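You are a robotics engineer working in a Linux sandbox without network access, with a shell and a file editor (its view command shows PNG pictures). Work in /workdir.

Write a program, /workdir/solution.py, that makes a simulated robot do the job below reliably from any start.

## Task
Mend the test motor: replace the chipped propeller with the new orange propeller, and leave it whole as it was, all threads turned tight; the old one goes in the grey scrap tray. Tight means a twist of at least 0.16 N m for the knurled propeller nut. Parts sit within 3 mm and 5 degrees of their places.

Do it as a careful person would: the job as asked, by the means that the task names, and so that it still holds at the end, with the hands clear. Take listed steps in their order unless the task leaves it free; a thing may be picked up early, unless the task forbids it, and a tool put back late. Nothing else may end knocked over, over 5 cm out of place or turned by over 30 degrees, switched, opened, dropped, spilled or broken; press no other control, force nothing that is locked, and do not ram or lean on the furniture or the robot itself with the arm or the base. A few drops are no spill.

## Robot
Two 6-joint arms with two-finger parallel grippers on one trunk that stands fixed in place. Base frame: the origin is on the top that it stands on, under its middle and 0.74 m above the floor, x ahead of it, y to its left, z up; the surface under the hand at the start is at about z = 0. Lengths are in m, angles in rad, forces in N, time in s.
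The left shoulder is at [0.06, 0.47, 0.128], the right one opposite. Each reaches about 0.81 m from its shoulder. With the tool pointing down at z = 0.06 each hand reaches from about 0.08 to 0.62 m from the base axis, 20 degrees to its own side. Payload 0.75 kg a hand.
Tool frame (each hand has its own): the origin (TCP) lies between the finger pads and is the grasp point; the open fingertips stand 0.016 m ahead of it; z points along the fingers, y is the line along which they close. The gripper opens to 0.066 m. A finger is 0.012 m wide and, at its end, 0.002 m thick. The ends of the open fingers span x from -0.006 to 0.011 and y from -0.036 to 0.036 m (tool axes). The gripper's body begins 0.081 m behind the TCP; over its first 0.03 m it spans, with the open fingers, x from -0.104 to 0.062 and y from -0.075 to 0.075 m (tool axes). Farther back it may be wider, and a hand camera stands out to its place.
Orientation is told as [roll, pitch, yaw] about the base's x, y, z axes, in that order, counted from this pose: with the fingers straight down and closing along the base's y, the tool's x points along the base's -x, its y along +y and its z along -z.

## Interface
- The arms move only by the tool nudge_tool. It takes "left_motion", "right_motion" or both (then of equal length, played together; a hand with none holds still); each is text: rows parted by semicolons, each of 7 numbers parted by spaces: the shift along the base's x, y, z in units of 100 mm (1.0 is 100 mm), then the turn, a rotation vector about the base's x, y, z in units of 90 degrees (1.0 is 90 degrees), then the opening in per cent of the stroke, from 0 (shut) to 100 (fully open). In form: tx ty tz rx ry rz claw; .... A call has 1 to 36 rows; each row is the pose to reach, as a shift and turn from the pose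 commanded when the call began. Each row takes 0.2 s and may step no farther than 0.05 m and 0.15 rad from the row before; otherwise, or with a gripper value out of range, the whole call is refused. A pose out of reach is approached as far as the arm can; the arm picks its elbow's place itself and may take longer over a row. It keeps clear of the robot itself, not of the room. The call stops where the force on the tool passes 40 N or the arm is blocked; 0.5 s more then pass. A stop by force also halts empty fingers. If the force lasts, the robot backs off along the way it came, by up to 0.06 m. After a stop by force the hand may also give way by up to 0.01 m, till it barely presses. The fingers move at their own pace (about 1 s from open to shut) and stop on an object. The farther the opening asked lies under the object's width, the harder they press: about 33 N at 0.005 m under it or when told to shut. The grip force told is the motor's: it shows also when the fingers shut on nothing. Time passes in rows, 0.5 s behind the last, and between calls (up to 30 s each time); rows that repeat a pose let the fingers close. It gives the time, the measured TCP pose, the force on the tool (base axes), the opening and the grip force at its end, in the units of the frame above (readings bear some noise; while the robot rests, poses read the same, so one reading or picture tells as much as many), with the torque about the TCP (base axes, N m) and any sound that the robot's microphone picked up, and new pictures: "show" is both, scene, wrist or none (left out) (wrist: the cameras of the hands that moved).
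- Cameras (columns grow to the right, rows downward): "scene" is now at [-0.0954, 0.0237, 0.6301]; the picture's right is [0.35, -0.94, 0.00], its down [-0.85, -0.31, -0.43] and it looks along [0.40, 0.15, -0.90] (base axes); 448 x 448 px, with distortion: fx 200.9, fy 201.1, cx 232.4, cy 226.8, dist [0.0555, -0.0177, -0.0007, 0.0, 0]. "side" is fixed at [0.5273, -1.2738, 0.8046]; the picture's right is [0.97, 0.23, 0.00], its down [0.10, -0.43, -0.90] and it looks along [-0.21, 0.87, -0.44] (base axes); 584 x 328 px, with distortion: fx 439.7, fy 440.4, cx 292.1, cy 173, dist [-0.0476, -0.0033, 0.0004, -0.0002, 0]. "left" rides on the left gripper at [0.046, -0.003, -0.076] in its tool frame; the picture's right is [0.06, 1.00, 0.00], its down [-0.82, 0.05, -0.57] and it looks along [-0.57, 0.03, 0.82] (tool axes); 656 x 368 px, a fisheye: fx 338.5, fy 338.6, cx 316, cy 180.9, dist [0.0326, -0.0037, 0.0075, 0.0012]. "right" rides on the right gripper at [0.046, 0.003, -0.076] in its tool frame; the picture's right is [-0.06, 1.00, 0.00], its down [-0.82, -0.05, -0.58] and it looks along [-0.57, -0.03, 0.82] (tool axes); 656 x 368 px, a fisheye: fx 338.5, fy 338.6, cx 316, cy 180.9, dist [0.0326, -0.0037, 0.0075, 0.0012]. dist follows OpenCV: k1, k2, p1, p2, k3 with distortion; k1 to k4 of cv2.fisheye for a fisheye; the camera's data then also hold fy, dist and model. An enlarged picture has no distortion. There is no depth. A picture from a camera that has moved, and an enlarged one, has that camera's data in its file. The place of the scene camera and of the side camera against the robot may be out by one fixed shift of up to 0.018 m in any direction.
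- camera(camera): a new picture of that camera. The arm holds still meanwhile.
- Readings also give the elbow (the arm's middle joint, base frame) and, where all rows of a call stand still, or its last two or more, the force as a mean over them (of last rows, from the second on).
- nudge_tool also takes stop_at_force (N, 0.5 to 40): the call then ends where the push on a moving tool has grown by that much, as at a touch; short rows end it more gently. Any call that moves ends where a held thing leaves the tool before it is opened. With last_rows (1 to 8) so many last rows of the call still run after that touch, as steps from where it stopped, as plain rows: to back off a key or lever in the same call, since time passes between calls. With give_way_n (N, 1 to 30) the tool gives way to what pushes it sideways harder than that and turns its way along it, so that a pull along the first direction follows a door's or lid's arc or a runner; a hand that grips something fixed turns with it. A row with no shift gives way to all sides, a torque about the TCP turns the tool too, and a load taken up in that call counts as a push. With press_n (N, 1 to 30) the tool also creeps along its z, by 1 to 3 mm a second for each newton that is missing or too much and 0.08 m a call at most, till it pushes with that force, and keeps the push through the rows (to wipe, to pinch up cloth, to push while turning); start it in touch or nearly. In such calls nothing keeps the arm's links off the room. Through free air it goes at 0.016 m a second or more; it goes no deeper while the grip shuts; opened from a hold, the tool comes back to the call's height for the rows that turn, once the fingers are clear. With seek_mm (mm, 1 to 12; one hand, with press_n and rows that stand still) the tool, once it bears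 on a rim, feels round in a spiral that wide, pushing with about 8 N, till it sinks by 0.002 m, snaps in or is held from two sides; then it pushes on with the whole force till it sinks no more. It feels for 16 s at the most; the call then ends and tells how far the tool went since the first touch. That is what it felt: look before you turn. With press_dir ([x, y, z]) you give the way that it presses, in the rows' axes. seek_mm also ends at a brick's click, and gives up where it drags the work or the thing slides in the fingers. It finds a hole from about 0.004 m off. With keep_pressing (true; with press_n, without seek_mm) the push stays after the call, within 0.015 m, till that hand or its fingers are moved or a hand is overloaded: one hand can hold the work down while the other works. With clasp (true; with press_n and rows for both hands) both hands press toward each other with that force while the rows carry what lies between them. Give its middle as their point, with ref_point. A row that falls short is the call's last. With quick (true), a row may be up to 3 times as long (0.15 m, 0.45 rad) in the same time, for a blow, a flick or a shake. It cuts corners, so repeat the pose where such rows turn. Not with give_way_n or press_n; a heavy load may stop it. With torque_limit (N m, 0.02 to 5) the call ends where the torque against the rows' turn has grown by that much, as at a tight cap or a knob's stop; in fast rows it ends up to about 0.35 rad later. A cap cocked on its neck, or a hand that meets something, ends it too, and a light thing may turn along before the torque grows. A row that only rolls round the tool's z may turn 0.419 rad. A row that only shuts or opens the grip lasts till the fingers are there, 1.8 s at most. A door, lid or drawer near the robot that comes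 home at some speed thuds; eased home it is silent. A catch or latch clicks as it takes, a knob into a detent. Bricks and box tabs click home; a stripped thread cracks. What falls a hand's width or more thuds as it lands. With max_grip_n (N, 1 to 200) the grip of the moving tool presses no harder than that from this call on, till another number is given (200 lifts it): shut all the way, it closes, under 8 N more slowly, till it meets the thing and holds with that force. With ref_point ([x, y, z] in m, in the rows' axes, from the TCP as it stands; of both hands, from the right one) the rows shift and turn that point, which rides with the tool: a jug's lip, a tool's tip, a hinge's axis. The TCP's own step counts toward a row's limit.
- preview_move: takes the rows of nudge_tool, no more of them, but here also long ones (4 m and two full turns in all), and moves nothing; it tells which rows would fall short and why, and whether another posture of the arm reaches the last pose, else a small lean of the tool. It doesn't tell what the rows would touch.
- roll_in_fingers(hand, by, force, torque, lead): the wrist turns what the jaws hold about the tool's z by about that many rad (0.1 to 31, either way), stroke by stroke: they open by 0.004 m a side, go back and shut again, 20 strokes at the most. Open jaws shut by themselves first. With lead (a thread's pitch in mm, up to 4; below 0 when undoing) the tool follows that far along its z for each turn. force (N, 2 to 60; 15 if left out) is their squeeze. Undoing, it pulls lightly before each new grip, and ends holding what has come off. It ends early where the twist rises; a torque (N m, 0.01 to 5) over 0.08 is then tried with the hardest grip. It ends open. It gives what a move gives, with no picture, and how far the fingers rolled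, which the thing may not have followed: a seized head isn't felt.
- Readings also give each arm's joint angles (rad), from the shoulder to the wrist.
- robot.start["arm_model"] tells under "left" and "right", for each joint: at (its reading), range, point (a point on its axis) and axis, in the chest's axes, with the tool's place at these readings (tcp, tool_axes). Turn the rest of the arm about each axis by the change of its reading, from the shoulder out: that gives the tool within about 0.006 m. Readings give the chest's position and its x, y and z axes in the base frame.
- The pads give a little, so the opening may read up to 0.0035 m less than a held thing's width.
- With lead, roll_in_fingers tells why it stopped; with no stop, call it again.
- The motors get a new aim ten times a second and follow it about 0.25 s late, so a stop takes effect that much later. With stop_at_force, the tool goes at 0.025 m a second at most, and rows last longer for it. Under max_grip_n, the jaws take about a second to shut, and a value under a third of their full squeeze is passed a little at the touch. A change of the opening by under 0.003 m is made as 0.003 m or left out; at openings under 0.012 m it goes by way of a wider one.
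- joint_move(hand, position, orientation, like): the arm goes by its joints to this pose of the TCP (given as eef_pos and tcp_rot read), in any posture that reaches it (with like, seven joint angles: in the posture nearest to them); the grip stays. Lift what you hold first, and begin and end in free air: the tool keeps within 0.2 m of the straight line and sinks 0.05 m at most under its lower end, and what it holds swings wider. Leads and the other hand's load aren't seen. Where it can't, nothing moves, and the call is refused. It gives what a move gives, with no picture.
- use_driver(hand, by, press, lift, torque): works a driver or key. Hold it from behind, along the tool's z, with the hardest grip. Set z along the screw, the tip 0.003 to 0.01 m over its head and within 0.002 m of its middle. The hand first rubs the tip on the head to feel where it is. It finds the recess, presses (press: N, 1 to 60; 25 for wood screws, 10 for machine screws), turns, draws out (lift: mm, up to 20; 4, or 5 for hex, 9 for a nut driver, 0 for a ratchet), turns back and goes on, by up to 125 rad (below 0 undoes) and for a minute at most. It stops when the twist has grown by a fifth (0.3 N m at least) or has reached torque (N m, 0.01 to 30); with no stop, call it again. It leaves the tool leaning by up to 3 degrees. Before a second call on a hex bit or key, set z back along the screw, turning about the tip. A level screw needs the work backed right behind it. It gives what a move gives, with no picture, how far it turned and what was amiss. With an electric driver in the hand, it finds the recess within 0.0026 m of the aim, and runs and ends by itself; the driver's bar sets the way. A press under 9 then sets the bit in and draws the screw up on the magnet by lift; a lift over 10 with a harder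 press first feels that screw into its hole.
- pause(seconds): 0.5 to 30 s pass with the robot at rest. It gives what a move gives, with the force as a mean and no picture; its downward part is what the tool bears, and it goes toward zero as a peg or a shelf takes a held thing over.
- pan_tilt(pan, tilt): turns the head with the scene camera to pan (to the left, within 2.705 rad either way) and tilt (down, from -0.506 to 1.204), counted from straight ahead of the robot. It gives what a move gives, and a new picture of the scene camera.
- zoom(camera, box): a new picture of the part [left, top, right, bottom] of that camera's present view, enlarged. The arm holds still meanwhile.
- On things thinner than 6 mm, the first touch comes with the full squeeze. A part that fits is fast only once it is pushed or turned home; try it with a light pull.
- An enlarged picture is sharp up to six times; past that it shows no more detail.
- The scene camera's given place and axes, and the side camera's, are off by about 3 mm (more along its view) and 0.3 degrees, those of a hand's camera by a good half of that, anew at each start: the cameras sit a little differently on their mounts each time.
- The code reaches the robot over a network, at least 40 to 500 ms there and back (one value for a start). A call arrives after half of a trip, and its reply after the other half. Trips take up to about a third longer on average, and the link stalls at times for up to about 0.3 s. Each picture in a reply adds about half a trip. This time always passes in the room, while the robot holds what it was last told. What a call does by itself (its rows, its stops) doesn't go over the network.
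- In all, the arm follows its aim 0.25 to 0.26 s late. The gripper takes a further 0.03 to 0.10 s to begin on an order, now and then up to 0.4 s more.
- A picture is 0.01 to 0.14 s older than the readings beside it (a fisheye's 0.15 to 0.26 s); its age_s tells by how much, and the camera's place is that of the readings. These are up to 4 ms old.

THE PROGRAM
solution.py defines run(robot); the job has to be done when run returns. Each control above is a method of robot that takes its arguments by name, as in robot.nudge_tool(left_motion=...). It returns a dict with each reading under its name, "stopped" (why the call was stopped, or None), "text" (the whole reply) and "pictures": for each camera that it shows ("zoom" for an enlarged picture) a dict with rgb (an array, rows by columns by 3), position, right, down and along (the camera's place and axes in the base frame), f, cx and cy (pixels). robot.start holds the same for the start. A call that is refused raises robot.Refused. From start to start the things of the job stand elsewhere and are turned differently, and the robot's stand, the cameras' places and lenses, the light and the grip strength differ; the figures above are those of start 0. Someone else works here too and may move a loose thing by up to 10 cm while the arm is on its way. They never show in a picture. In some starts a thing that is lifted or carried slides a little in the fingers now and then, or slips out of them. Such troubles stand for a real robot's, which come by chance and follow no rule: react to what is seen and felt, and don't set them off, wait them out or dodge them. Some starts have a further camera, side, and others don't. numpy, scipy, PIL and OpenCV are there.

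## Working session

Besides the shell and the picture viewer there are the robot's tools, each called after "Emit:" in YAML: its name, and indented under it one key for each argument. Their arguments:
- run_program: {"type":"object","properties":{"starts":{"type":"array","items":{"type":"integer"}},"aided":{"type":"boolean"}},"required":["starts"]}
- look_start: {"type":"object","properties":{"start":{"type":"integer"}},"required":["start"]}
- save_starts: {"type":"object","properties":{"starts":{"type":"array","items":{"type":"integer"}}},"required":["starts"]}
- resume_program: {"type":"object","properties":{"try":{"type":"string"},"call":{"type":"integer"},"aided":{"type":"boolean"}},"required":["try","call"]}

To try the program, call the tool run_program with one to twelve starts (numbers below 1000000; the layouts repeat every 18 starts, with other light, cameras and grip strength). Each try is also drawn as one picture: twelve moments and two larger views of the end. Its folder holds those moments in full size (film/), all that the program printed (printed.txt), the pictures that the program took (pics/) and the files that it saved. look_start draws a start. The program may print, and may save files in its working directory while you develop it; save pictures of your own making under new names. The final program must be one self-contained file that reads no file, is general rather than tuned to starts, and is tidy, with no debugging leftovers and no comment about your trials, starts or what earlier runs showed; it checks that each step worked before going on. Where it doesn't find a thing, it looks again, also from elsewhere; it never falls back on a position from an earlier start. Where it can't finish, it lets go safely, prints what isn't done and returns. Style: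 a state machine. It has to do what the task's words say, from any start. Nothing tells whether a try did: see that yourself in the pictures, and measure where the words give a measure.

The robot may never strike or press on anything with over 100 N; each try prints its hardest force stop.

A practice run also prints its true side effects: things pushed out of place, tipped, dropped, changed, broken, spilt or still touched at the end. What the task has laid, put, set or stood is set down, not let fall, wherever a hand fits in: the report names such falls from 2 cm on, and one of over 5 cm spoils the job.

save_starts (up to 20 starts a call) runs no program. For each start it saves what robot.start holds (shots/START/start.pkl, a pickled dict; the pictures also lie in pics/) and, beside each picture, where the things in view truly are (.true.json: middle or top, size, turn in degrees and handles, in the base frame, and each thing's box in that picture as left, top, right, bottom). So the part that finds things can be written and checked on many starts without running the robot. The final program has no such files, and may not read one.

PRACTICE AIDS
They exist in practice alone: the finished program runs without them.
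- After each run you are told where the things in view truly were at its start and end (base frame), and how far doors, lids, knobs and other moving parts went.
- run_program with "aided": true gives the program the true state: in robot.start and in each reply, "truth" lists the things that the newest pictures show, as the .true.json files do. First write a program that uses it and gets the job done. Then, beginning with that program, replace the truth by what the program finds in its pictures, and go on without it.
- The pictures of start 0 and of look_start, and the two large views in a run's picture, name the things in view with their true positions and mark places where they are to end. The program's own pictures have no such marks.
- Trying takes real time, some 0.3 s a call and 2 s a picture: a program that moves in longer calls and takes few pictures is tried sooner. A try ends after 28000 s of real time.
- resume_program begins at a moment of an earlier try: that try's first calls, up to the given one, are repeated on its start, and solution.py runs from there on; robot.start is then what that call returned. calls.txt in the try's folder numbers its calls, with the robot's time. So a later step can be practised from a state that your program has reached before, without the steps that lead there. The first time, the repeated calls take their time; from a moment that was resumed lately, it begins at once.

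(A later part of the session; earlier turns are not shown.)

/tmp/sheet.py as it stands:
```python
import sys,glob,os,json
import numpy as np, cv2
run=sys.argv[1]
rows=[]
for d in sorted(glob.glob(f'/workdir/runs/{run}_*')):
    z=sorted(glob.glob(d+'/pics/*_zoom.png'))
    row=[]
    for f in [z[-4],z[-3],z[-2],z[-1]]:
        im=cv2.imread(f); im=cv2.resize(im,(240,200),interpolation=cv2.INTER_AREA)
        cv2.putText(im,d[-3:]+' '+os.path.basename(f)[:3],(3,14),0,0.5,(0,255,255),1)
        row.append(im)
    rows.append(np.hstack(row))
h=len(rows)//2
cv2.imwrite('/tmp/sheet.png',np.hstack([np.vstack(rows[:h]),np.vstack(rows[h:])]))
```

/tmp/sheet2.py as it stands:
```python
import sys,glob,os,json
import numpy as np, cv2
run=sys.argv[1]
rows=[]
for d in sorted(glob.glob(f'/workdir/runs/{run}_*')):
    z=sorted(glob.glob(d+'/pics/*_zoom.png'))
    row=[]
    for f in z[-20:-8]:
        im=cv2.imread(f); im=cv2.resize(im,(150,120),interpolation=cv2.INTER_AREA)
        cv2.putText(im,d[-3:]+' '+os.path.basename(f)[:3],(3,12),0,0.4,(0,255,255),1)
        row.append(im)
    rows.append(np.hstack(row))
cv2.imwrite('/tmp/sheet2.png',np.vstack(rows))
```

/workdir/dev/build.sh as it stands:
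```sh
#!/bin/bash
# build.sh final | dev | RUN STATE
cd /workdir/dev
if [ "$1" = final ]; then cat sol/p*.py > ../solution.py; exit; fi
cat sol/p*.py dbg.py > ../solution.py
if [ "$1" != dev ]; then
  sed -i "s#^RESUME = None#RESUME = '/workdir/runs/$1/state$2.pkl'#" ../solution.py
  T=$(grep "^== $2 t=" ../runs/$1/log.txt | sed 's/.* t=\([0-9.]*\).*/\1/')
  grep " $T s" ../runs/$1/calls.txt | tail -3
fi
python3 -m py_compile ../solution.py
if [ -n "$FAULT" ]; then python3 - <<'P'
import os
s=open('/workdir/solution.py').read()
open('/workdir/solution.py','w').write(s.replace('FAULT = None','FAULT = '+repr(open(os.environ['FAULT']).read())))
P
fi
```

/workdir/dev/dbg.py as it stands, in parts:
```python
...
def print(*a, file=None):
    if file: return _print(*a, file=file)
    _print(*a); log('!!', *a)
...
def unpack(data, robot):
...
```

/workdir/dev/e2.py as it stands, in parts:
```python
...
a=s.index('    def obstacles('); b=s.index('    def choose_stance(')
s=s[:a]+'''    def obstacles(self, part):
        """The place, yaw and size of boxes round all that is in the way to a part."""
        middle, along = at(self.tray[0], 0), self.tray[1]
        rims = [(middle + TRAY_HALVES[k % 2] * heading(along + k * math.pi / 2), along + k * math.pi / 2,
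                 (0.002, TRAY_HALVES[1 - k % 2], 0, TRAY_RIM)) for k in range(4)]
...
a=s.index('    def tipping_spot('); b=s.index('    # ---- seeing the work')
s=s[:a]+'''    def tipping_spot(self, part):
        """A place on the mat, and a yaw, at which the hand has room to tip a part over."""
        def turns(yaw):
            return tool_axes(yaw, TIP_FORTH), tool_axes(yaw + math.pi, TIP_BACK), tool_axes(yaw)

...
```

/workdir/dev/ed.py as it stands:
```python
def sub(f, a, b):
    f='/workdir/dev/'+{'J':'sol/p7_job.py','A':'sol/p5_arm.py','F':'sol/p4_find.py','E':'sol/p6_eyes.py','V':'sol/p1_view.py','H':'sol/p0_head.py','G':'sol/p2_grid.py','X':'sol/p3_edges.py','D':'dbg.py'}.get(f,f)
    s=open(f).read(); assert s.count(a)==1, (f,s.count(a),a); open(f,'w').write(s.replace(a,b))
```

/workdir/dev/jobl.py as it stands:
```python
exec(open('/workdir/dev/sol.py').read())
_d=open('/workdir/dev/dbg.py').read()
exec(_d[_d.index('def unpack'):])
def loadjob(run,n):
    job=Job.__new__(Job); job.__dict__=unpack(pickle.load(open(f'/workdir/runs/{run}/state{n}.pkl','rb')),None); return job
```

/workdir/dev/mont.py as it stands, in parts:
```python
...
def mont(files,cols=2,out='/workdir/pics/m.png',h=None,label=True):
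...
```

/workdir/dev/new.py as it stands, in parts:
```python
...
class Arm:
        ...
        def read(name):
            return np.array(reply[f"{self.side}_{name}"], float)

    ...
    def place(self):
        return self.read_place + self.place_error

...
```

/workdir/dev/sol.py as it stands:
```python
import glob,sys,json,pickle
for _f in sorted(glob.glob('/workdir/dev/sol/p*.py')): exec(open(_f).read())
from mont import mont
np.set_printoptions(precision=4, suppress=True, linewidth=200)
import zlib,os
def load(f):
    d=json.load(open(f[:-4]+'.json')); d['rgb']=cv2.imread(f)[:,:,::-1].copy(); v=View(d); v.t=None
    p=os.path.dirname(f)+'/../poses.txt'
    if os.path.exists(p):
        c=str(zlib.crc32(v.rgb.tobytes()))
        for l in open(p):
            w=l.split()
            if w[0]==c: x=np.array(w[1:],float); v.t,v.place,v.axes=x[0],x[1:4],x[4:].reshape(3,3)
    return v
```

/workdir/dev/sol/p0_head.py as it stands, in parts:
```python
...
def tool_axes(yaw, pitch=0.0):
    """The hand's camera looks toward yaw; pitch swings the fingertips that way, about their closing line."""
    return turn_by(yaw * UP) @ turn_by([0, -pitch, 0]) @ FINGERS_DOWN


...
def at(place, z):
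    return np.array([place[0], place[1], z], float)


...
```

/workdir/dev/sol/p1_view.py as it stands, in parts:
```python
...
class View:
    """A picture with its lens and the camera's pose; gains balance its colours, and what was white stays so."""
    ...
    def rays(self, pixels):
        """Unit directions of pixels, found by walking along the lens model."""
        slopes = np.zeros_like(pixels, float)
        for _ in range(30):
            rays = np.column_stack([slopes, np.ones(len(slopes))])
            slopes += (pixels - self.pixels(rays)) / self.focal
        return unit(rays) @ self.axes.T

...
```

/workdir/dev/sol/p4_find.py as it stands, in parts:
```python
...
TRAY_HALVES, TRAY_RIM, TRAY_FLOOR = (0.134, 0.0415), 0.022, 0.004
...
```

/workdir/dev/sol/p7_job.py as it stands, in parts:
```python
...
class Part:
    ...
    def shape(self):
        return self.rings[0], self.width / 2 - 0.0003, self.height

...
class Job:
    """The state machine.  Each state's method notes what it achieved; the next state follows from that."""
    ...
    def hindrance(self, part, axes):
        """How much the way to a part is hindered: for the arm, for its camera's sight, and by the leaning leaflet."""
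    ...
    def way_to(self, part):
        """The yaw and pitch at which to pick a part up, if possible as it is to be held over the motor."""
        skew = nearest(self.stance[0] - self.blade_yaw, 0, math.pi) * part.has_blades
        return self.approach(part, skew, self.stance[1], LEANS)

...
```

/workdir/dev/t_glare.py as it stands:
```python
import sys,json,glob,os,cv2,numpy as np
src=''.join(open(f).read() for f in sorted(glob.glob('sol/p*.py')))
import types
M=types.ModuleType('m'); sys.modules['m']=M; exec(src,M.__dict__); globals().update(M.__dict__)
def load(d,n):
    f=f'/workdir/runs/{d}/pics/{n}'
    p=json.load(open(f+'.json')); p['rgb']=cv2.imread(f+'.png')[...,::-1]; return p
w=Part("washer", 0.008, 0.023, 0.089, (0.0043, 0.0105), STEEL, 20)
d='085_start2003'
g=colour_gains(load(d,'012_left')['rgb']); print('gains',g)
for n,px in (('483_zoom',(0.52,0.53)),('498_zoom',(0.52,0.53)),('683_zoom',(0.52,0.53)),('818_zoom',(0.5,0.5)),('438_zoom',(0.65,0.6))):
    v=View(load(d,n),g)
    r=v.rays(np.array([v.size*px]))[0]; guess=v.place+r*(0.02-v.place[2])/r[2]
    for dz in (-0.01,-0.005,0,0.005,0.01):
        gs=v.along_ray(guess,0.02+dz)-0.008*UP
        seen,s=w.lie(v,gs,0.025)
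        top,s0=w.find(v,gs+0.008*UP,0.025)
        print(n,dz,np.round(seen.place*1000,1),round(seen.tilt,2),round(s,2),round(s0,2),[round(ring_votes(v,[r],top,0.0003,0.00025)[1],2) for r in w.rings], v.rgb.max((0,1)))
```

View /tmp/mont.png

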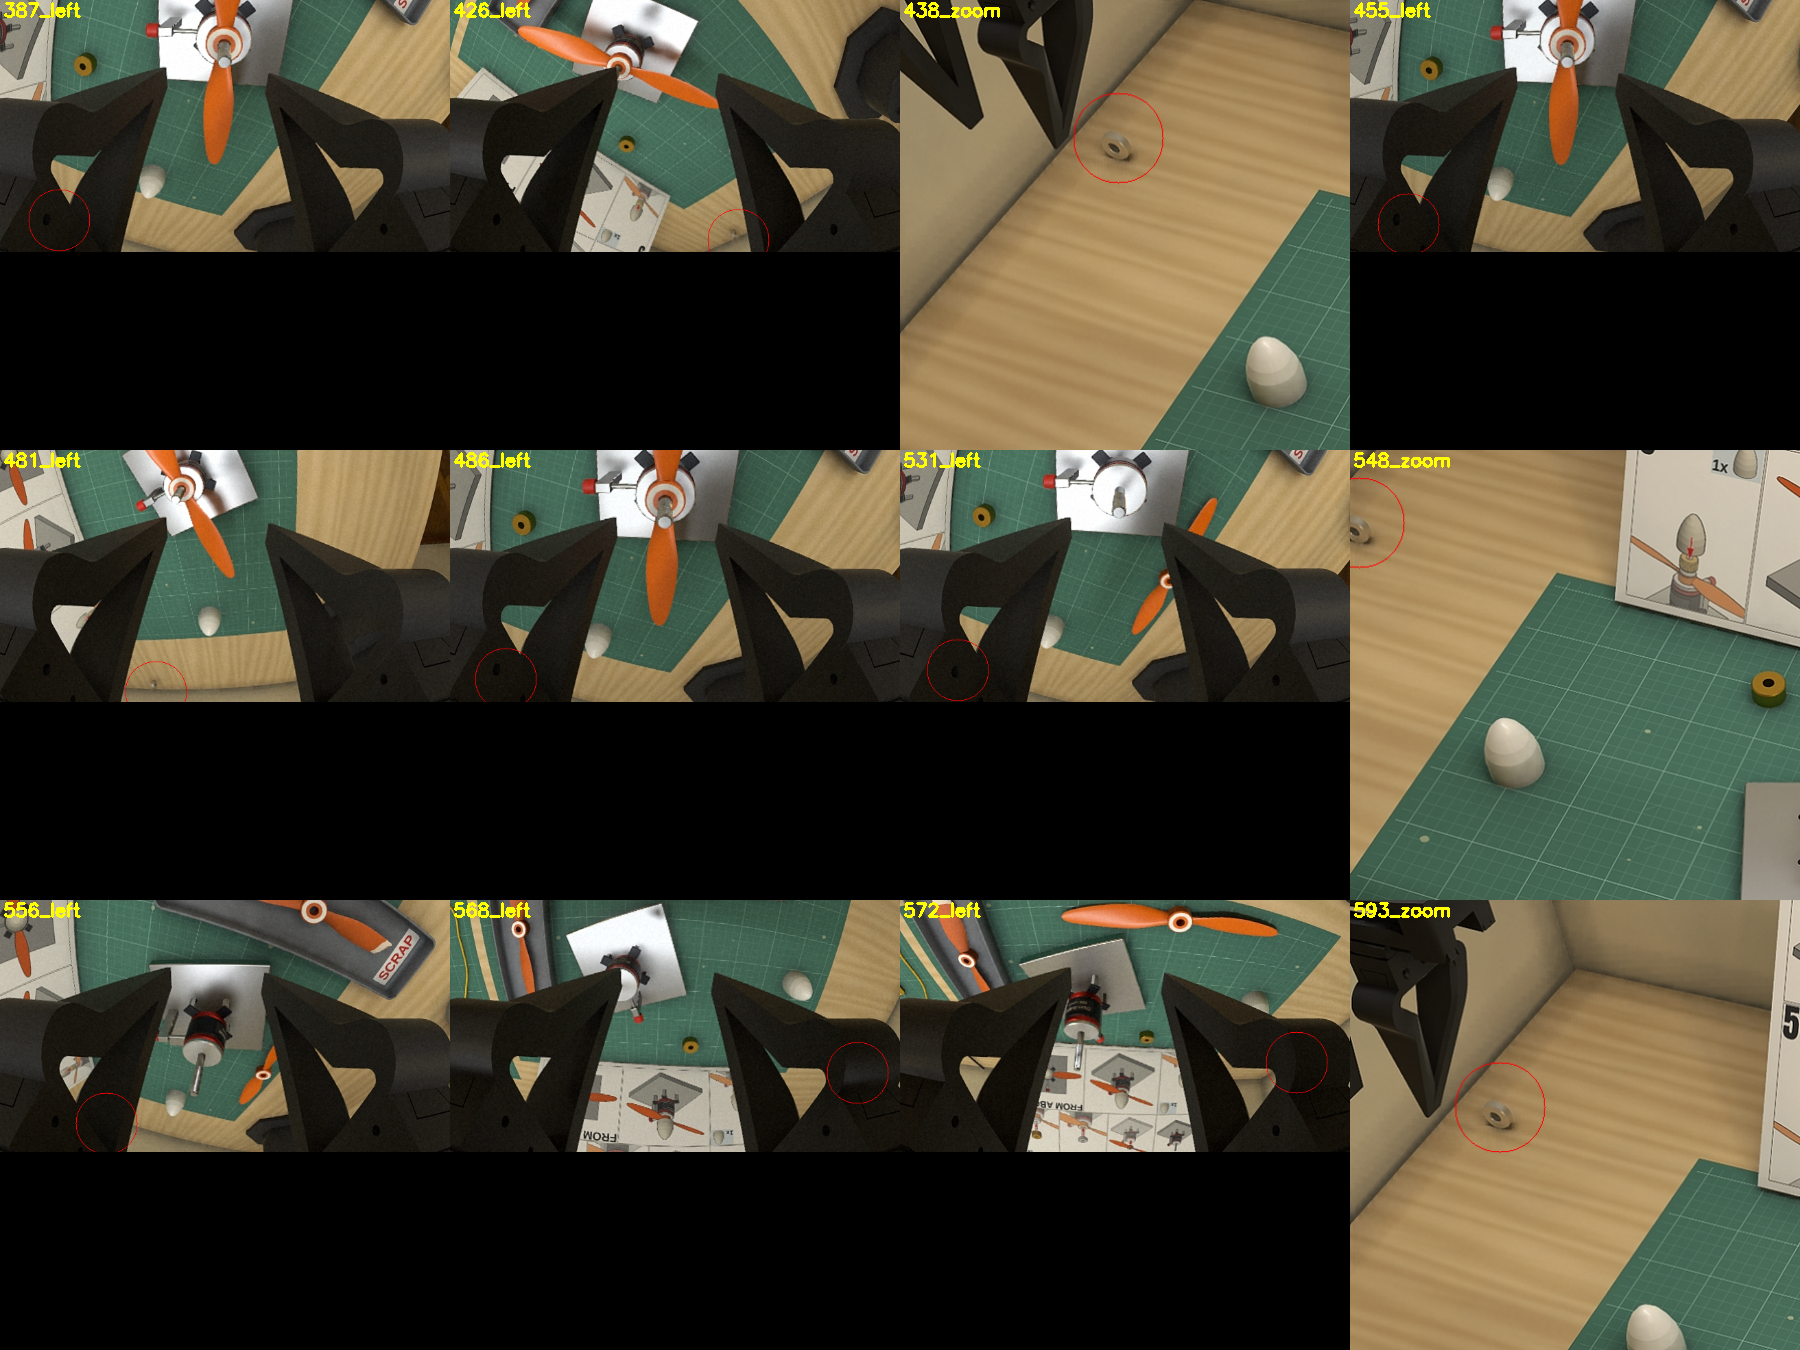

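```bash
cd /workdir/dev; sed -n '/^class Arm/,/^class Eyes/p' final_v6.py | sed -n 1,150p; sed -n '/^def hand_points/,/^class Part/p' final_v6.py; head -30 t_map.py
```

```text
class Arm:
    """An arm steered by its joints, so that their sag and friction can be made up for.

    place and axes are the tool's true pose: the reading with the error that the camera last showed.
    """

    def __init__(self, robot, side):
        self.robot, self.side = robot, side
        model = robot.start["arm_model"][side]
        chest, frame = np.array(robot.start["chest position"]), np.array(robot.start["chest axes"]).T
        self.pivots = chest + np.array(model["point"])[JOINTS] @ frame.T
        self.hinges = unit(np.array(model["axis"])[JOINTS] @ frame.T)
        self.rest, self.ranges = np.array(model["at"])[JOINTS], np.array(model["range"])[JOINTS].T
        self.rest_place = chest + frame @ model["tcp"]
        self.rest_axes = Rotation.from_matrix(frame @ np.array(model["tool_axes"]).T).as_matrix()
        self.shoulder = self.pivots[SHOULDER]
        self.place_error, self.axes_error = np.zeros(3), np.eye(3)
        self.learnt_lag = np.zeros((2, 6))
        self.opening, self.heard = 100, ""
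        self.least_width = -1.0              # under this the fingers have lost what they carry
        self.note(robot.start)
        self.aim = None

    def note(self, reply):
        def read(name):
            return np.array(reply[f"{self.side}_{name}"], float)

        self.read_place = read("eef_pos")
        self.read_axes = Rotation.from_euler("xyz", read("tcp_rot")).as_matrix() @ FINGERS_DOWN
        self.joints = self.solve(self.read_place, self.read_axes, read("joint angles")[JOINTS])
        self.force, self.twist = read("force"), float(read("wrist_torque")[2])
        self.width, self.still = float(read("gripper_width")), False
        self.heard += str(reply.get("heard") or "")

    def come_to_rest(self):
        """Pictures are older than their readings, so they are taken only once the arm has stood for a while."""
        if not self.still:
            self.note(self.robot.pause(seconds=0.5))
            self.still = True

    @property
    def place(self):
        return self.read_place + self.place_error

    @property
    def axes(self):
        return self.axes_error @ self.read_axes

    def forward(self, joints):
        """The tool's place and axes, and their slopes, at these joint angles."""
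        axes, shift, pivots, hinges = np.eye(3), np.zeros(3), [], []
        for pivot, hinge, change in zip(self.pivots, self.hinges, joints - self.rest):
            pivots.append(axes @ pivot + shift)
            hinges.append(axes @ hinge)
            turn = turn_by(hinge * change)
            shift, axes = shift + axes @ (pivot - turn @ pivot), axes @ turn
        place = axes @ self.rest_place + shift
        return place, axes @ self.rest_axes, np.hstack([np.cross(hinges, place - np.array(pivots)), hinges]).T

    def solve(self, place, axes, joints):
        joints = joints.copy()
        for _ in range(40):
            here, facing, slopes = self.forward(joints)
            error = np.r_[place - here, turn_of(axes @ facing.T)]
            if np.abs(error).max() < 1e-6:
                break
            step = np.linalg.solve(slopes.T @ slopes + 1e-6 * np.eye(6), slopes.T @ error)
            joints += step * min(1.0, 0.2 / np.abs(step).max())
        return joints

    def posture(self, place, axes):
        """Joint angles that put the tool truly at this pose."""
        seed = self.joints.copy()
        seed[0] = -bearing(place - self.shoulder)
        seed[ROLL] = nearest(yaw_of(axes) + seed[0])
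        return self.solve(place - self.place_error, self.axes_error.T @ axes, seed)

    def wrist(self, place, axes):
        """The way from the shoulder to the wrist at this pose."""
        return place - self.place_error - HAND_LENGTH * self.axes_error.T @ axes[:, 2] - self.shoulder

    def stretch(self, place, axes):
        return float(np.linalg.norm(self.wrist(place, axes)))

    def elbow_side(self, place, axes):
        """How far to the left the back of the elbow stands at this pose."""
        x, y, z = wrist = self.wrist(place, axes)
        slope = math.atan2(math.hypot(x, y), z) - math.acos(min(self.stretch(place, axes) / (2 * LINK_LENGTH), 1))
        back = turn_by(bearing(wrist) * UP) @ [LINK_LENGTH * math.sin(slope) - 0.085, 0.03, 0]
        return (self.shoulder + self.place_error + back)[1]

    def reaching(self, place, yaw, pitch=0.0, about=None, limit=STRETCH):
        """The tool's axes, with as little outward lean (about a level line) as brings the place within reach."""
        across = bearing(place - self.shoulder) - math.pi / 2
        hinge = heading(across if about is None else nearest(about, across, math.pi))
        for lean in np.arange(0, 0.7, 0.005):
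            axes = turn_by(lean * hinge) @ tool_axes(yaw, pitch)
            if self.stretch(place, axes) < limit:
                return axes
        raise Trouble("a place is out of reach")

    def can_take(self, place, axes):
        """Whether a pose lies well within the arm's reach and the ranges of its joints."""
        if not FOLDED < self.stretch(place, axes) < STRETCH:
            return False
        joints = self.posture(place, axes)
        return bool(np.all((joints > self.ranges[0] + 0.12) & (joints < self.ranges[1] - 0.12)))

    def roll_for(self, place, yaw):
        """The last joint's angle at which the tool has this yaw."""
        return nearest(yaw - bearing(place - self.shoulder))

    def lags(self, joints):
        """How far each joint's aim leads it when it moves backward (first row) or forward."""
        far = apart(self.forward(joints)[0], self.shoulder) - 0.26
        sag = np.array([-0.7, -11 - 60 * far, -7.5, 0, 1.5, 0]) / 1000
        friction = np.array([2.9, 14 + 25 * far, 8.5, 2.5, 5, 3]) / 1000
        return np.array([sag - friction, sag + friction]) + self.learnt_lag

    def send(self, rows, **options):
        """Play rows of shift, turn and opening; gives why they were stopped, if they were."""
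        text = ";".join(" ".join(f"{x:.6f}" for x in (*shift * 10, *turn / (math.pi / 2), opening))
                        for shift, turn, opening in rows)
        try:
            reply = self.robot.nudge_tool(**{f"{self.side}_motion": text}, **options)
        except self.robot.Refused as refusal:
            self.aim = None
            raise Trouble(f"a move was refused ({refusal})")
        self.note(reply)
        stopped = reply["stopped"] or next((key for key in reply if "out of reach" in key), None)
        if stopped:
            self.aim = None
        return stopped

    def take_aim(self):
        """Make the commanded pose known again: a move by the joints to where the arm already is."""
        self.aim = self.joints + self.lags(self.joints).mean(0)
        place, axes, _ = self.forward(self.aim)
        try:
            self.note(self.robot.joint_move(
                hand=self.side, position=place.tolist(), like=np.insert(self.aim, 2, 0).tolist(),
                orientation=Rotation.from_matrix(axes @ FINGERS_DOWN).as_euler("xyz").tolist()))
        except self.robot.Refused:
            self.aim = self.joints.copy()

    def follow(self, aims, openings=None, **options):
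        """Aim the joints at these angles in turn, with rows between them where a step is too long."""
        if self.aim is None:
            self.take_aim()
        steps = []
def hand_points(width):
    """Points on and between the fingers, open for a part that wide, and on the gripper's body; in tool axes."""
    backs, sides = np.arange(0, 0.1, 0.01), (-1, 0, 1)
    fingers = [[i * (0.005 + 0.2 * back), j * (width / 2 + 0.011 + k * min(0.002 + 0.5 * back, 0.042)), -back]
               for back in backs for i in sides for j in (-1, 1) for k in (0, 0.5, 1)]
    between = [[0, y, -back] for back in backs[:2] for y in np.linspace(-1, 1, 21) * (width / 2 + 0.009)]
    way_out = [[i * width / 2, 0, -back] for back in backs[4:] for i in sides]
    body = [[x, y, z] for x in np.linspace(-0.104, 0.07, 9) for y in np.linspace(-0.075, 0.075, 8)
            for z in (-0.08, -0.11)]
    wrist = [[0.045 * i, 0.045 * j, -HAND_LENGTH - 0.02] for i in sides for j in sides]
    return PINCH + np.array(fingers + between + way_out), np.array(body + wrist)


def standing_off(place, axes):
    """The tool's place from which its fingers point at a place on the table."""
    return place + axes[:, 2] * (HOVER_HEIGHT - place[2]) / axes[2, 2]


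def pinching(underside, axes):
    """The tool's place at which the fingertips hold a part, their corners just clear of what it lies on."""
    return underside + max(0.0027, 0.001 + 0.006 * abs(axes[2, 0])) * UP - axes @ PINCH


@dataclass(eq=False)
class Part:
exec(open('jobl.py').read())
import time
run=sys.argv[1]; job=loadjob(run,7); print(job.stand, np.degrees(job.blade_yaw), np.degrees(job.stance))
nut=job.nut; nut.tilt=0; nut.yaw=0
def mapit():
    for u in np.arange(0.1,-0.101,-0.0125):
        row=''
        for w in np.arange(0.1,-0.101,-0.0125):
            p=job.stand+u*heading(job.blade_yaw)+w*heading(job.blade_yaw+math.pi/2)
            if apart(p,job.stand)<0.033: row+=' o'; continue
            nut.place=job.on_floor(p)
            try:
                y,pt=job.approach(nut,0,job.stance[1],LEANS); c=job.hindrance(nut,tool_axes(y,pt)); row+=' '+str(min(9,int(c)))
            except Trouble: row+=' X'
        print(row)
t=time.time(); mapit(); print(time.time()-t)
job.on_motor=[]; mapit()
```

```bash
cd /workdir/dev; cat jobl.py; grep -l "0.344, 0.16\|344. 160" /workdir/runs/*/log.txt 2>/dev/null | tail -5; python3 - <<'P'
exec(open('t_glare.py').read().split("d='085")[0])
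d='087_start3017'
v=View(load(d,'438_zoom')); s=v.size[0]/450
for px in ((3,327),(150,160),(290,3),(420,190)):
    r=v.rays(np.array([px])*s)[0]; print(px,(v.place-r*v.place[2]/r[2]).round(3))
v=View(load(d,'548_zoom')); s=v.size[0]/450
for px in ((207,123),(267,150)):
    r=v.rays(np.array([px])*s)[0]; print(px,(v.place-r*v.place[2]/r[2]).round(3))
P
grep -h "stance" /workdir/runs/*/log.txt | sed 's/.*mat //' | sort | uniq | awk '{gsub(/[\[\]]/,""); print int($3/20)*20, int($4/20)*20}' | sort | uniq -c
```

```text
exec(open('/workdir/dev/sol.py').read())
_d=open('/workdir/dev/dbg.py').read()
exec(_d[_d.index('def unpack'):])
def loadjob(run,n):
    job=Job.__new__(Job); job.__dict__=unpack(pickle.load(open(f'/workdir/runs/{run}/state{n}.pkl','rb')),None); return job
/workdir/runs/055_start155/log.txt
/workdir/runs/060_start11/log.txt
/workdir/runs/063_start11/log.txt
/workdir/runs/065_start407/log.txt
/workdir/runs/075_start731/log.txt
(3, 327) [0.31  0.693 0.   ]
(150, 160) [0.502 0.693 0.   ]
(290, 3) [0.728 0.692 0.   ]
(420, 190) [0.54  0.469 0.   ]
(207, 123) [0.54 0.47 0.  ]
(267, 150) [0.527 0.412 0.   ]
      2 460 360
      2 460 400
     12 500 360
      3 500 400
      2 500 460
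      4 520 360
      1 520 400
     18 560 360
      7 560 460
```

```bash
cd /workdir/dev; cat > t_far.py <<'P'
exec(open('t_glare.py').read().split("d='085")[0])
import pickle,time
_d=open('/workdir/dev/dbg.py').read()
exec(_d[_d.index('def unpack'):])
job=Job.__new__(Job); job.__dict__=unpack(pickle.load(open('/workdir/runs/075_start731/state9.pkl','rb')),None)
print(job.eyes.mat, job.stand, np.degrees(job.stance), job.arm.place_error)
W=job.washer
def test(tag):
    for tilt,yaw in ((math.pi/2,0.05),(0,0)):
        W.place,W.tilt,W.yaw=at([0.531,0.642],0)+at(job.eyes.mat[1]-[0.546,0.476],0),tilt,yaw
        try: y,p=job.way_to(W); print(tag,tilt,round(math.degrees(y)),round(math.degrees(p)),job.hindrance(W,tool_axes(y,p)))
        except Trouble as t: print(tag,tilt,t)
def mapit():
    W.tilt=0
    for x in np.arange(0.68,0.19,-0.04):
        row=f'{x:.2f} '
        for y in np.arange(0.68,0.43,-0.02):
            W.place=at([x,y],0)
            try: a=job.way_to(W); row+=' '+str(min(9,int(job.hindrance(W,tool_axes(*a)))))
            except Trouble: row+=' X'
        print(row)
test('now'); t=time.time(); mapit(); print(time.time()-t)
Job.before_leaflet=lambda s,p: 1.0
test('no leaflet'); mapit()
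P
python3 t_far.py
```

```text
[[ 0.223 -0.076]
 [ 0.568  0.467]] [0.35952604 0.15619586 0.        ] [109.18877484   0.        ] [ 0.01872063 -0.00395312  0.00136354]
now 1.5707963267948966 the hand cannot get at that place
now 0 the hand cannot get at that place
0.68  X X X X X X X X X X X X X
0.64  X X X X X X X X X X X X X
0.60  X X X X X X X X X X X X X
0.56  X X X X 5 2 1 1 1 1 1 1 1
0.52  X 6 1 1 1 0 0 0 0 0 0 0 0
0.48  X 1 0 0 0 0 0 0 0 0 0 0 0
0.44  X 0 0 0 0 0 0 0 0 0 0 0 0
0.40  X 0 0 0 0 0 0 0 0 0 0 0 0
0.36  X 0 0 0 0 0 0 0 0 0 0 0 0
0.32  X 0 0 0 0 0 0 0 0 0 0 0 0
0.28  X 4 0 0 0 0 0 0 0 0 0 0 0
0.24  X X 0 0 0 0 0 0 0 0 0 0 0
0.20  X X X 2 0 0 0 0 0 0 0 0 0
97.7046070098877
no leaflet 1.5707963267948966 273 -23 0.17000913540410745
no leaflet 0 270 -23 0.09563480114661536
0.68  X 4 0 0 0 0 0 0 0 0 0 0 0
0.64  X 0 0 0 0 0 0 0 0 0 0 0 0
0.60  X 0 0 0 0 0 0 0 0 0 0 0 0
0.56  X 0 0 0 0 0 0 0 0 0 0 0 0
0.52  X 0 0 0 0 0 0 0 0 0 0 0 0
0.48  X 0 0 0 0 0 0 0 0 0 0 0 0
0.44  X 0 0 0 0 0 0 0 0 0 0 0 0
0.40  X 0 0 0 0 0 0 0 0 0 0 0 0
0.36  X 0 0 0 0 0 0 0 0 0 0 0 0
0.32  X 0 0 0 0 0 0 0 0 0 0 0 0
0.28  X 4 0 0 0 0 0 0 0 0 0 0 0
0.24  X X 0 0 0 0 0 0 0 0 0 0 0
0.20  X X X 2 0 0 0 0 0 0 0 0 0
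```

```bash
cd /workdir/dev; cp -r sol sol_bak11; python3 - <<'P'
from ed import sub
sub('J', '''        """How far points stay short of the leaflet, which leans back from about the mat's far edge."""
        return float(np.min(self.eyes.mat[1, 0] + 0.6 * points[..., 2] - points[..., 0]))
''', '''        """How far points stay short of the leaflet, which leans back from about the mat's far edge and ends with it."""
        (x, y, z), (far, left) = np.moveaxis(points, -1, 0), self.eyes.mat[1]
        return float(np.min(far + 0.6 * z + np.clip(y - left - 0.03, 0, 0.08) - x))
''')
P
sed -i '/^test(.now.)/,$d' t_far.py; cat >> t_far.py <<'P'
test('now')
W.tilt=0
for x in (0.66,0.63,0.60,0.57):
    row=f'{x:.2f} '
    for y in np.arange(0.64,0.43,-0.04):
        W.place=at([x,y],0)
        try: a=job.way_to(W); row+=f' {min(9,int(job.hindrance(W,tool_axes(*a))))}({round(math.degrees(a[0]))},{round(math.degrees(a[1]))})'
        except Trouble: row+=' X'
    print(row)
P
python3 t_far.py; sed -n 335,352p ../runs/087_start3017/calls.txt; python3 /tmp/sheet.py 087; python3 /tmp/sheet2.py 087
```

```text
[[ 0.223 -0.076]
 [ 0.568  0.467]] [0.35952604 0.15619586 0.        ] [109.18877484   0.        ] [ 0.01872063 -0.00395312  0.00136354]
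now 1.5707963267948966 239 -34 1.7801144699194187
now 0 247 -34 1.592970109710299
0.66  X X X X X X
0.63  X 2(214,-34) X X X X
0.60  X 0(214,-34) 1(180,-23) X X X
0.57  X 0(214,-34) 1(225,0) 1(158,-11) X X
335 417.3 s nudge_tool
336 419.0 s nudge_tool
337 424.0 s nudge_tool
338 427.7 s nudge_tool
339 428.8 s pause
340 429.6 s joint_move
341 431.2 s nudge_tool
342 432.3 s nudge_tool
343 434.3 s nudge_tool
344 435.3 s nudge_tool
345 436.3 s pause
346 436.4 s camera
347 436.6 s zoom
348 437.9 s nudge_tool
349 442.1 s nudge_tool
350 442.1 s zoom
351 443.2 s zoom
352 443.4 s zoom
```

View /tmp/sheet.png

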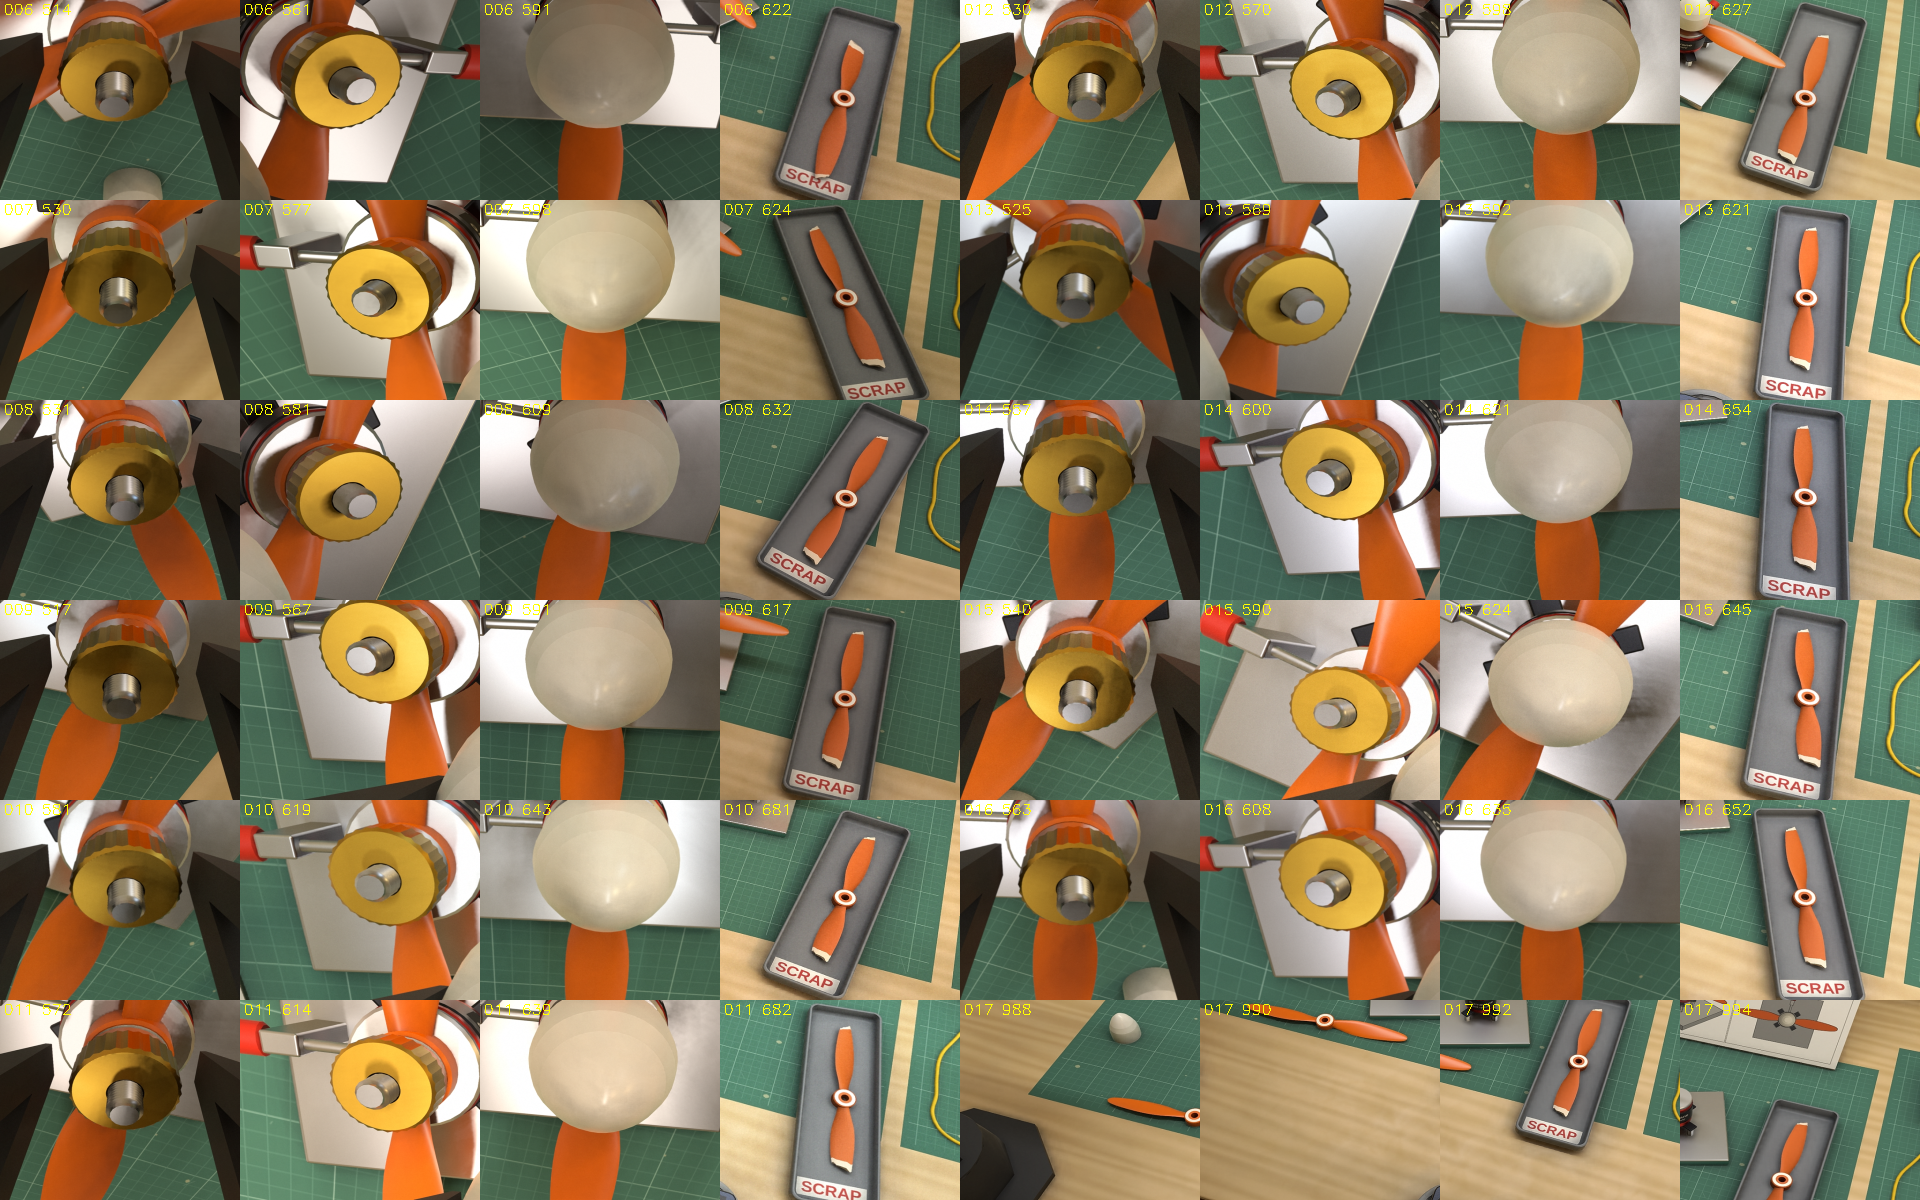

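```bash
cd /workdir/dev; python3 - <<'P'
from ed import sub
sub('J', 'np.clip(y - left - 0.03, 0, 0.08)', 'np.clip(2 * (y - left - 0.025), 0, 0.1)')
P
python3 t_far.py; cat > f_3017.py <<'P'
job.tray = (at([0.292, 0.012], TRAY_RIM), math.radians(-1))
job.old.place, job.old.yaw = at([0.301, 0.01], TRAY_FLOOR), math.radians(-1)
job.nut.place, job.spinner.place = at([0.476, 0.258], 0), at([0.353, 0.406], 0)
job.on_motor, job.scrapped, job.nut_state, job.snapped = [job.new], True, "free", False
job.new.yaw = math.radians(-71)
job.lost, job.dropped, job.washer.place = job.washer, True, at([0.38, 0.26], 0)
P
FAULT=f_3017.py ./build.sh dev
```

```text
[[ 0.223 -0.076]
 [ 0.568  0.467]] [0.35952604 0.15619586 0.        ] [109.18877484   0.        ] [ 0.01872063 -0.00395312  0.00136354]
now 1.5707963267948966 239 -34 1.7801144699194187
now 0 247 -34 1.592970109710299
0.66  X 6(180,-23) X X X X
0.63  X 1(202,-34) 1(180,-34) X X X
0.60  X 0(214,-34) 0(180,-34) X X X
0.57  X 0(214,-34) 1(214,0) 1(158,0) X X
```

Emit:
resume_program:
  try: "087_start3017"
  call: 346
  aided: true

```text
start 3017: the program ran to its end; ended at 2377 s after 926 calls; force stops 0; side effects: none; picture: runs/088_start3017/film.png
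truly, at the start (base frame, m): motor test stand middle [0.344, 0.16, 0.061], turned -71.0 degrees; orange propeller middle [0.367, 0.332, 0.006], turned -1.0 degrees; white spinner cone middle [0.344, 0.16, 0.115], turned -71.0 degrees; chipped propeller middle [0.341, 0.169, 0.083], turned -71.0 degrees; scrap top [0.292, 0.012, 0.004], turned -91.0 degrees; purple hard-case pack middle [0.472, -0.525, 0.028], turned -90.0 degrees; red plug middle [0.378, -0.393, 0.006], turned -90.0 degrees; white plug middle [0.374, -0.347, 0.006], turned -90.0 degrees; white lead middle [0.279, -0.295, 0.002]; white plug middle [0.374, -0.243, 0.006], turned -90.0 degrees; yellow plug middle [0.355, -0.19, 0.006], turned -90.0 degrees; leaflet middle [0.623, 0.198, 0.133], turned -91.0 degrees; yellow supply lead middle [0.316, -0.151, 0.003]; green receiver battery middle [0.358, -0.85, 0.015], turned -6.0 degrees; orange receiver middle [0.258, -0.85, 0.009], turned -170.0 degrees
truly, at the end (base frame, m): motor test stand middle [0.344, 0.16, 0.061], turned -71.0 degrees; orange propeller middle [0.404, 0.351, 0.006], turned -157.0 degrees; thick washer middle [0.531, 0.642, 0.012], turned 92.0 degrees; knurled propeller nut middle [0.476, 0.258, 0.007], turned 84.0 degrees; white spinner cone middle [0.353, 0.406, 0.024], turned 101.0 degrees; chipped propeller middle [0.301, 0.01, 0.01], turned 179.0 degrees; scrap top [0.292, 0.012, 0.004], turned -91.0 degrees; purple hard-case pack middle [0.472, -0.525, 0.028], turned -90.0 degrees; red plug middle [0.378, -0.393, 0.006], turned -90.0 degrees; white plug middle [0.374, -0.347, 0.006], turned -90.0 degrees; white lead middle [0.279, -0.295, 0.002]; white plug middle [0.374, -0.243, 0.006], turned -90.0 degrees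; yellow plug middle [0.355, -0.19, 0.006], turned -90.0 degrees; yellow supply lead middle [0.316, -0.151, 0.003]; green receiver battery middle [0.358, -0.85, 0.015], turned -6.0 degrees; orange receiver middle [0.258, -0.85, 0.009], turned -170.0 degrees
at place
While looking for the washer: the hand cannot get at that place
While looking for the washer: the hand cannot get at that place
While looking for the washer: the hand cannot get at that place
While looking for the washer: the hand cannot get at that place
While looking for the washer: the hand cannot get at that place
While looking for the washer: the hand cannot get at that place
SEARCH (washer): it cannot be found
While looking for the washer: the hand cannot get at that place
While looking for the washer: the hand cannot get at that place
While looking for the washer: the hand cannot get at that place
While looking for the washer: the hand cannot get at that place
While looking for the washer: the hand cannot get at that place
While looking for the washer: the hand cannot get at that place
While looking for the washer: the hand cannot get at that place
While looking for the washer: the hand cannot get at that place
SEARCH (washer): it cannot be found
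While looking for the washer: the hand cannot get at that place
While looking for the washer: the hand cannot get at that place
While looking for the washer: the hand cannot get at that place
While looking for the washer: the hand cannot get at that place
While looking for the washer: the hand cannot get at that place
SEARCH (washer): it cannot be found
While looking for the washer: the hand cannot get at that place
While looking for the washer: the hand cannot get at that place
While looking for the washer: the hand cannot get at that place
While looking for the washer: the hand cannot get at that place
While looking for the washer: the hand cannot get at that place
While looking for the washer: the hand cannot get at that place
While looking for the washer: the hand cannot get at that place
SEARCH (washer): it cannot be found
While looking for the washer: the hand cannot get at that place
While looking for the washer: the hand cannot get at that place
While looking for the washer: the hand cannot get at that place
While looking for the washer: the hand cannot get at that place
While looking for the washer: the hand cannot get at that place
While looking for the washer: the hand cannot get at that place
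While looking for the washer: the hand cannot get at that place
SEARCH (washer): it cannot be found
Not done: the new propeller is not on the motor; the washer is not on the motor; the nut is not on the motor; the spinner is not on the motor; the nut is not tight; the spinner has not snapped home.
```

```bash
cd /workdir; cp dev/final_v6.py solution.py; cmp solution.py runs/087_start3006/solution.py && echo same; grep -n -E "stance" runs/088_start3017/log.txt | tail -1; grep -n -E -A6 "likely.*array\(\[5[2-5][0-9]\.[0-9]?, 6[3-5][0-9]" runs/088_start3017/log.txt | cut -c1-230 | head -50; grep -c likely runs/088_start3017/log.txt; grep -E "approach \[5" runs/088_start3017/log.txt | head -20
```

```text
same
11:    stance [109.1   0. ] mount [-1.6 -0.1 -2.7] 0.9 mat [223. -76. 568. 467.]
725:    likely [array([549.3, 636.4,   0. ])]
726-    approach [549.3 636.4   0. ] [245.5 -34.4]
727-    creep [ 0.2 -0.3 -0.6]
728-    look 796.5 True [19.5 -3.   1.4] [0.6 0.3 0.5] tcp [520.7 567.6 151.7]
729-    find washer [551.3 637.1   8. ] d [ 2.   0.7 -0. ] 0.42
730-    blades 17.8 0.0
731-    find washer [551.  636.2   8. ] d [ 1.7 -0.2  0. ] 0.32
--
1118:    likely [array([549.1, 636.2,   0. ]), array([596.4, 711.5,   0. ]), array([541.4, 697.5,   0. ])]
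1119-    approach [549.1 636.2   0. ] [245.5 -34.4]
1120-    creep [-0.2 -0.2 -1.1]
1121-    look 989.9 True [19.4 -2.3 -0.1] [0.2 0.4 0.6] tcp [516.2 568.6 150.6]
1122-    find washer [550.7 637.    8. ] d [ 1.6  0.8 -0. ] 0.43
1123-    blades 17.8 0.0
1124-    find washer [550. 635.   8.] d [ 0.9 -1.2  0. ] 0.31
--
1525:    likely [array([549.8, 636.9,   0. ]), array([549.4, 636.2,   0. ]), array([564.8, 696.1,   0. ])]
1526-    approach [549.8 636.9   0. ] [245.5 -34.4]
1527-    creep [ 0.1  0.  -0.9]
1528-    look 1171.7 False [18.9 -1.4 -1. ] [ 1.8 -0.2  0.7] tcp [520.1 571.2 149.1]
1529-    find washer [551.1 640.9   8. ] d [ 1.3  4.  -0. ] 0.45
1530-    blades 17.8 0.0
1531-    find washer [551.1 640.    8. ] d [ 1.2  3.  -0. ] 0.32
--
1939:    likely [array([549.6, 636.5,   0. ])]
1940-    approach [549.6 636.5   0. ] [245.5 -34.4]
1941-    creep [ 0.1 -0.3 -1.3]
1942-    look 1352.5 True [17.5 -1.9  0.8] [ 0.2 -0.1  0.9] tcp [517.6 568.9 149.7]
1943-    find washer [548.9 637.8   8. ] d [-0.7  1.3 -0. ] 0.39
1944-    blades 17.8 0.0
1945-    find washer [549.1 636.    8. ] d [-0.4 -0.5  0. ] 0.32
--
2365:    likely [array([594.3, 707.7,   0. ]), array([568. , 695.8,   0. ]), array([549.8, 636.6,   0. ])]
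2366-!! While looking for the washer: the hand cannot get at that place
2367-!! While looking for the washer: the hand cannot get at that place
2368-    approach [549.8 636.6   0. ] [245.5 -34.4]
2369-    creep [-0.6 -0.1 -0.8]
2370-    look 1554.0 False [18.2 -3.4 -0.7] [1.7 0.3 0.7] tcp [518.9 569.6 149.6]
2371-    find washer [549.1 639.1   8. ] d [-0.7  2.4 -0. ] 0.42
--
2795:    likely [array([549.3, 636.3,   0. ]), array([549. , 636.3,   0. ]), array([602.9, 713.7,   0. ])]
2796-    approach [549.3 636.3   0. ] [245.5 -34.4]
2797-    creep [-0.2  0.  -0.8]
2798-    look 1728.4 True [20.9 -2.7  0.1] [0.3 0.7 0.4] tcp [519.5 569.2 149.9]
2799-    find washer [550.9 636.3   8. ] d [ 1.6 -0.  -0. ] 0.42
2800-    blades 17.8 0.0
2801-    find washer [551.2 635.8   8. ] d [ 1.9 -0.4 -0. ] 0.31
--
3217:    likely [array([549.9, 636.6,   0. ])]
3218-    approach [549.9 636.6   0. ] [245.5 -34.4]
160
    approach [552.4 -13.    0. ] [348.8  34.4]
    approach [549.3 636.4   0. ] [245.5 -34.4]
    approach [549.1 636.2   0. ] [245.5 -34.4]
    approach [552.6 -12.9   0. ] [346.7  34.4]
    approach [549.8 636.9   0. ] [245.5 -34.4]
    approach [549.6 636.5   0. ] [245.5 -34.4]
    approach [549.8 636.6   0. ] [245.5 -34.4]
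    approach [552.3 -13.2   0. ] [346.7  34.4]
    approach [549.3 636.3   0. ] [245.5 -34.4]
    approach [549.9 636.6   0. ] [245.5 -34.4]
    approach [549.9 636.4   0. ] [245.5 -34.4]
    approach [552.7 -12.7   0. ] [346.7  34.4]
    approach [549.6 636.4   0. ] [245.5 -34.4]
```

```bash
cd /workdir; sed -n 725,740p runs/088_start3017/log.txt | cut -c1-200; grep -n " 796.5 s" runs/088_start3017/calls.txt; python3 - <<'P'
import glob,os,json
d='/workdir/runs/088_start3017/pics/'
out=[]
for f in glob.glob(d+'*.json'):
    if 'true' in f: continue
    p=json.load(open(f))
    if 'position' in p and p['position'][1]>0.5 and p['position'][2]<0.4: out.append(os.path.basename(f)[:-5])
out.sort(key=lambda n:int(n.split('_')[0])); print(out)
import cv2,numpy as np
ims=[]
for n in out[:4]:
    im=cv2.imread(d+n+'.png'); s=500/im.shape[0]; im=cv2.resize(im,None,fx=s,fy=s); cv2.putText(im,n,(3,16),0,0.6,(0,255,255),2); ims.append(im)
cv2.imwrite('/tmp/mont.png',np.hstack(ims[:2]))
P
```

```text
    likely [array([549.3, 636.4,   0. ])]
    approach [549.3 636.4   0. ] [245.5 -34.4]
    creep [ 0.2 -0.3 -0.6]
    look 796.5 True [19.5 -3.   1.4] [0.6 0.3 0.5] tcp [520.7 567.6 151.7]
    find washer [551.3 637.1   8. ] d [ 2.   0.7 -0. ] 0.42
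    blades 17.8 0.0
    find washer [551.  636.2   8. ] d [ 1.7 -0.2  0. ] 0.32
    blades -18.0 0.0
    lie washer [548.8 636.2  -0. ] 1 89 0.58
!! SEARCH (washer): it cannot be found
== 7 t=799.2 SEARCH washer [motorsta [344. 160.  61.] -71 0] [orangpro [404. 351.   6.] -157 0] [knurlnut [476. 258.   7.] 84 0] [whitecon [353. 406.  24.] 101 0] [chipppro [301.  10.  10.] 179 0] [th
    settle 809.2 [-0.9  0.3  0.1]
    creep [ 0.   0.  -0.8]
    look 810.2 True [19.3 -1.9 -0.7] [ 1.6 -0.2  0.6] tcp [360.  158.5 162. ]
    find washer [360.1 156.3  98.4] d [-0.2  1.4  1.4] 0.27
    recog washer 0.27 tint 1.01 1.00
534:534 796.5 s pause
535:535 796.5 s camera
['589_left', '590_zoom', '672_left', '673_zoom', '761_left', '762_zoom', '851_left', '852_zoom', '950_left', '951_zoom', '1042_left', '1043_zoom', '1140_left', '1141_zoom', '1242_left', '1243_zoom', '1332_left', '1333_zoom']
```

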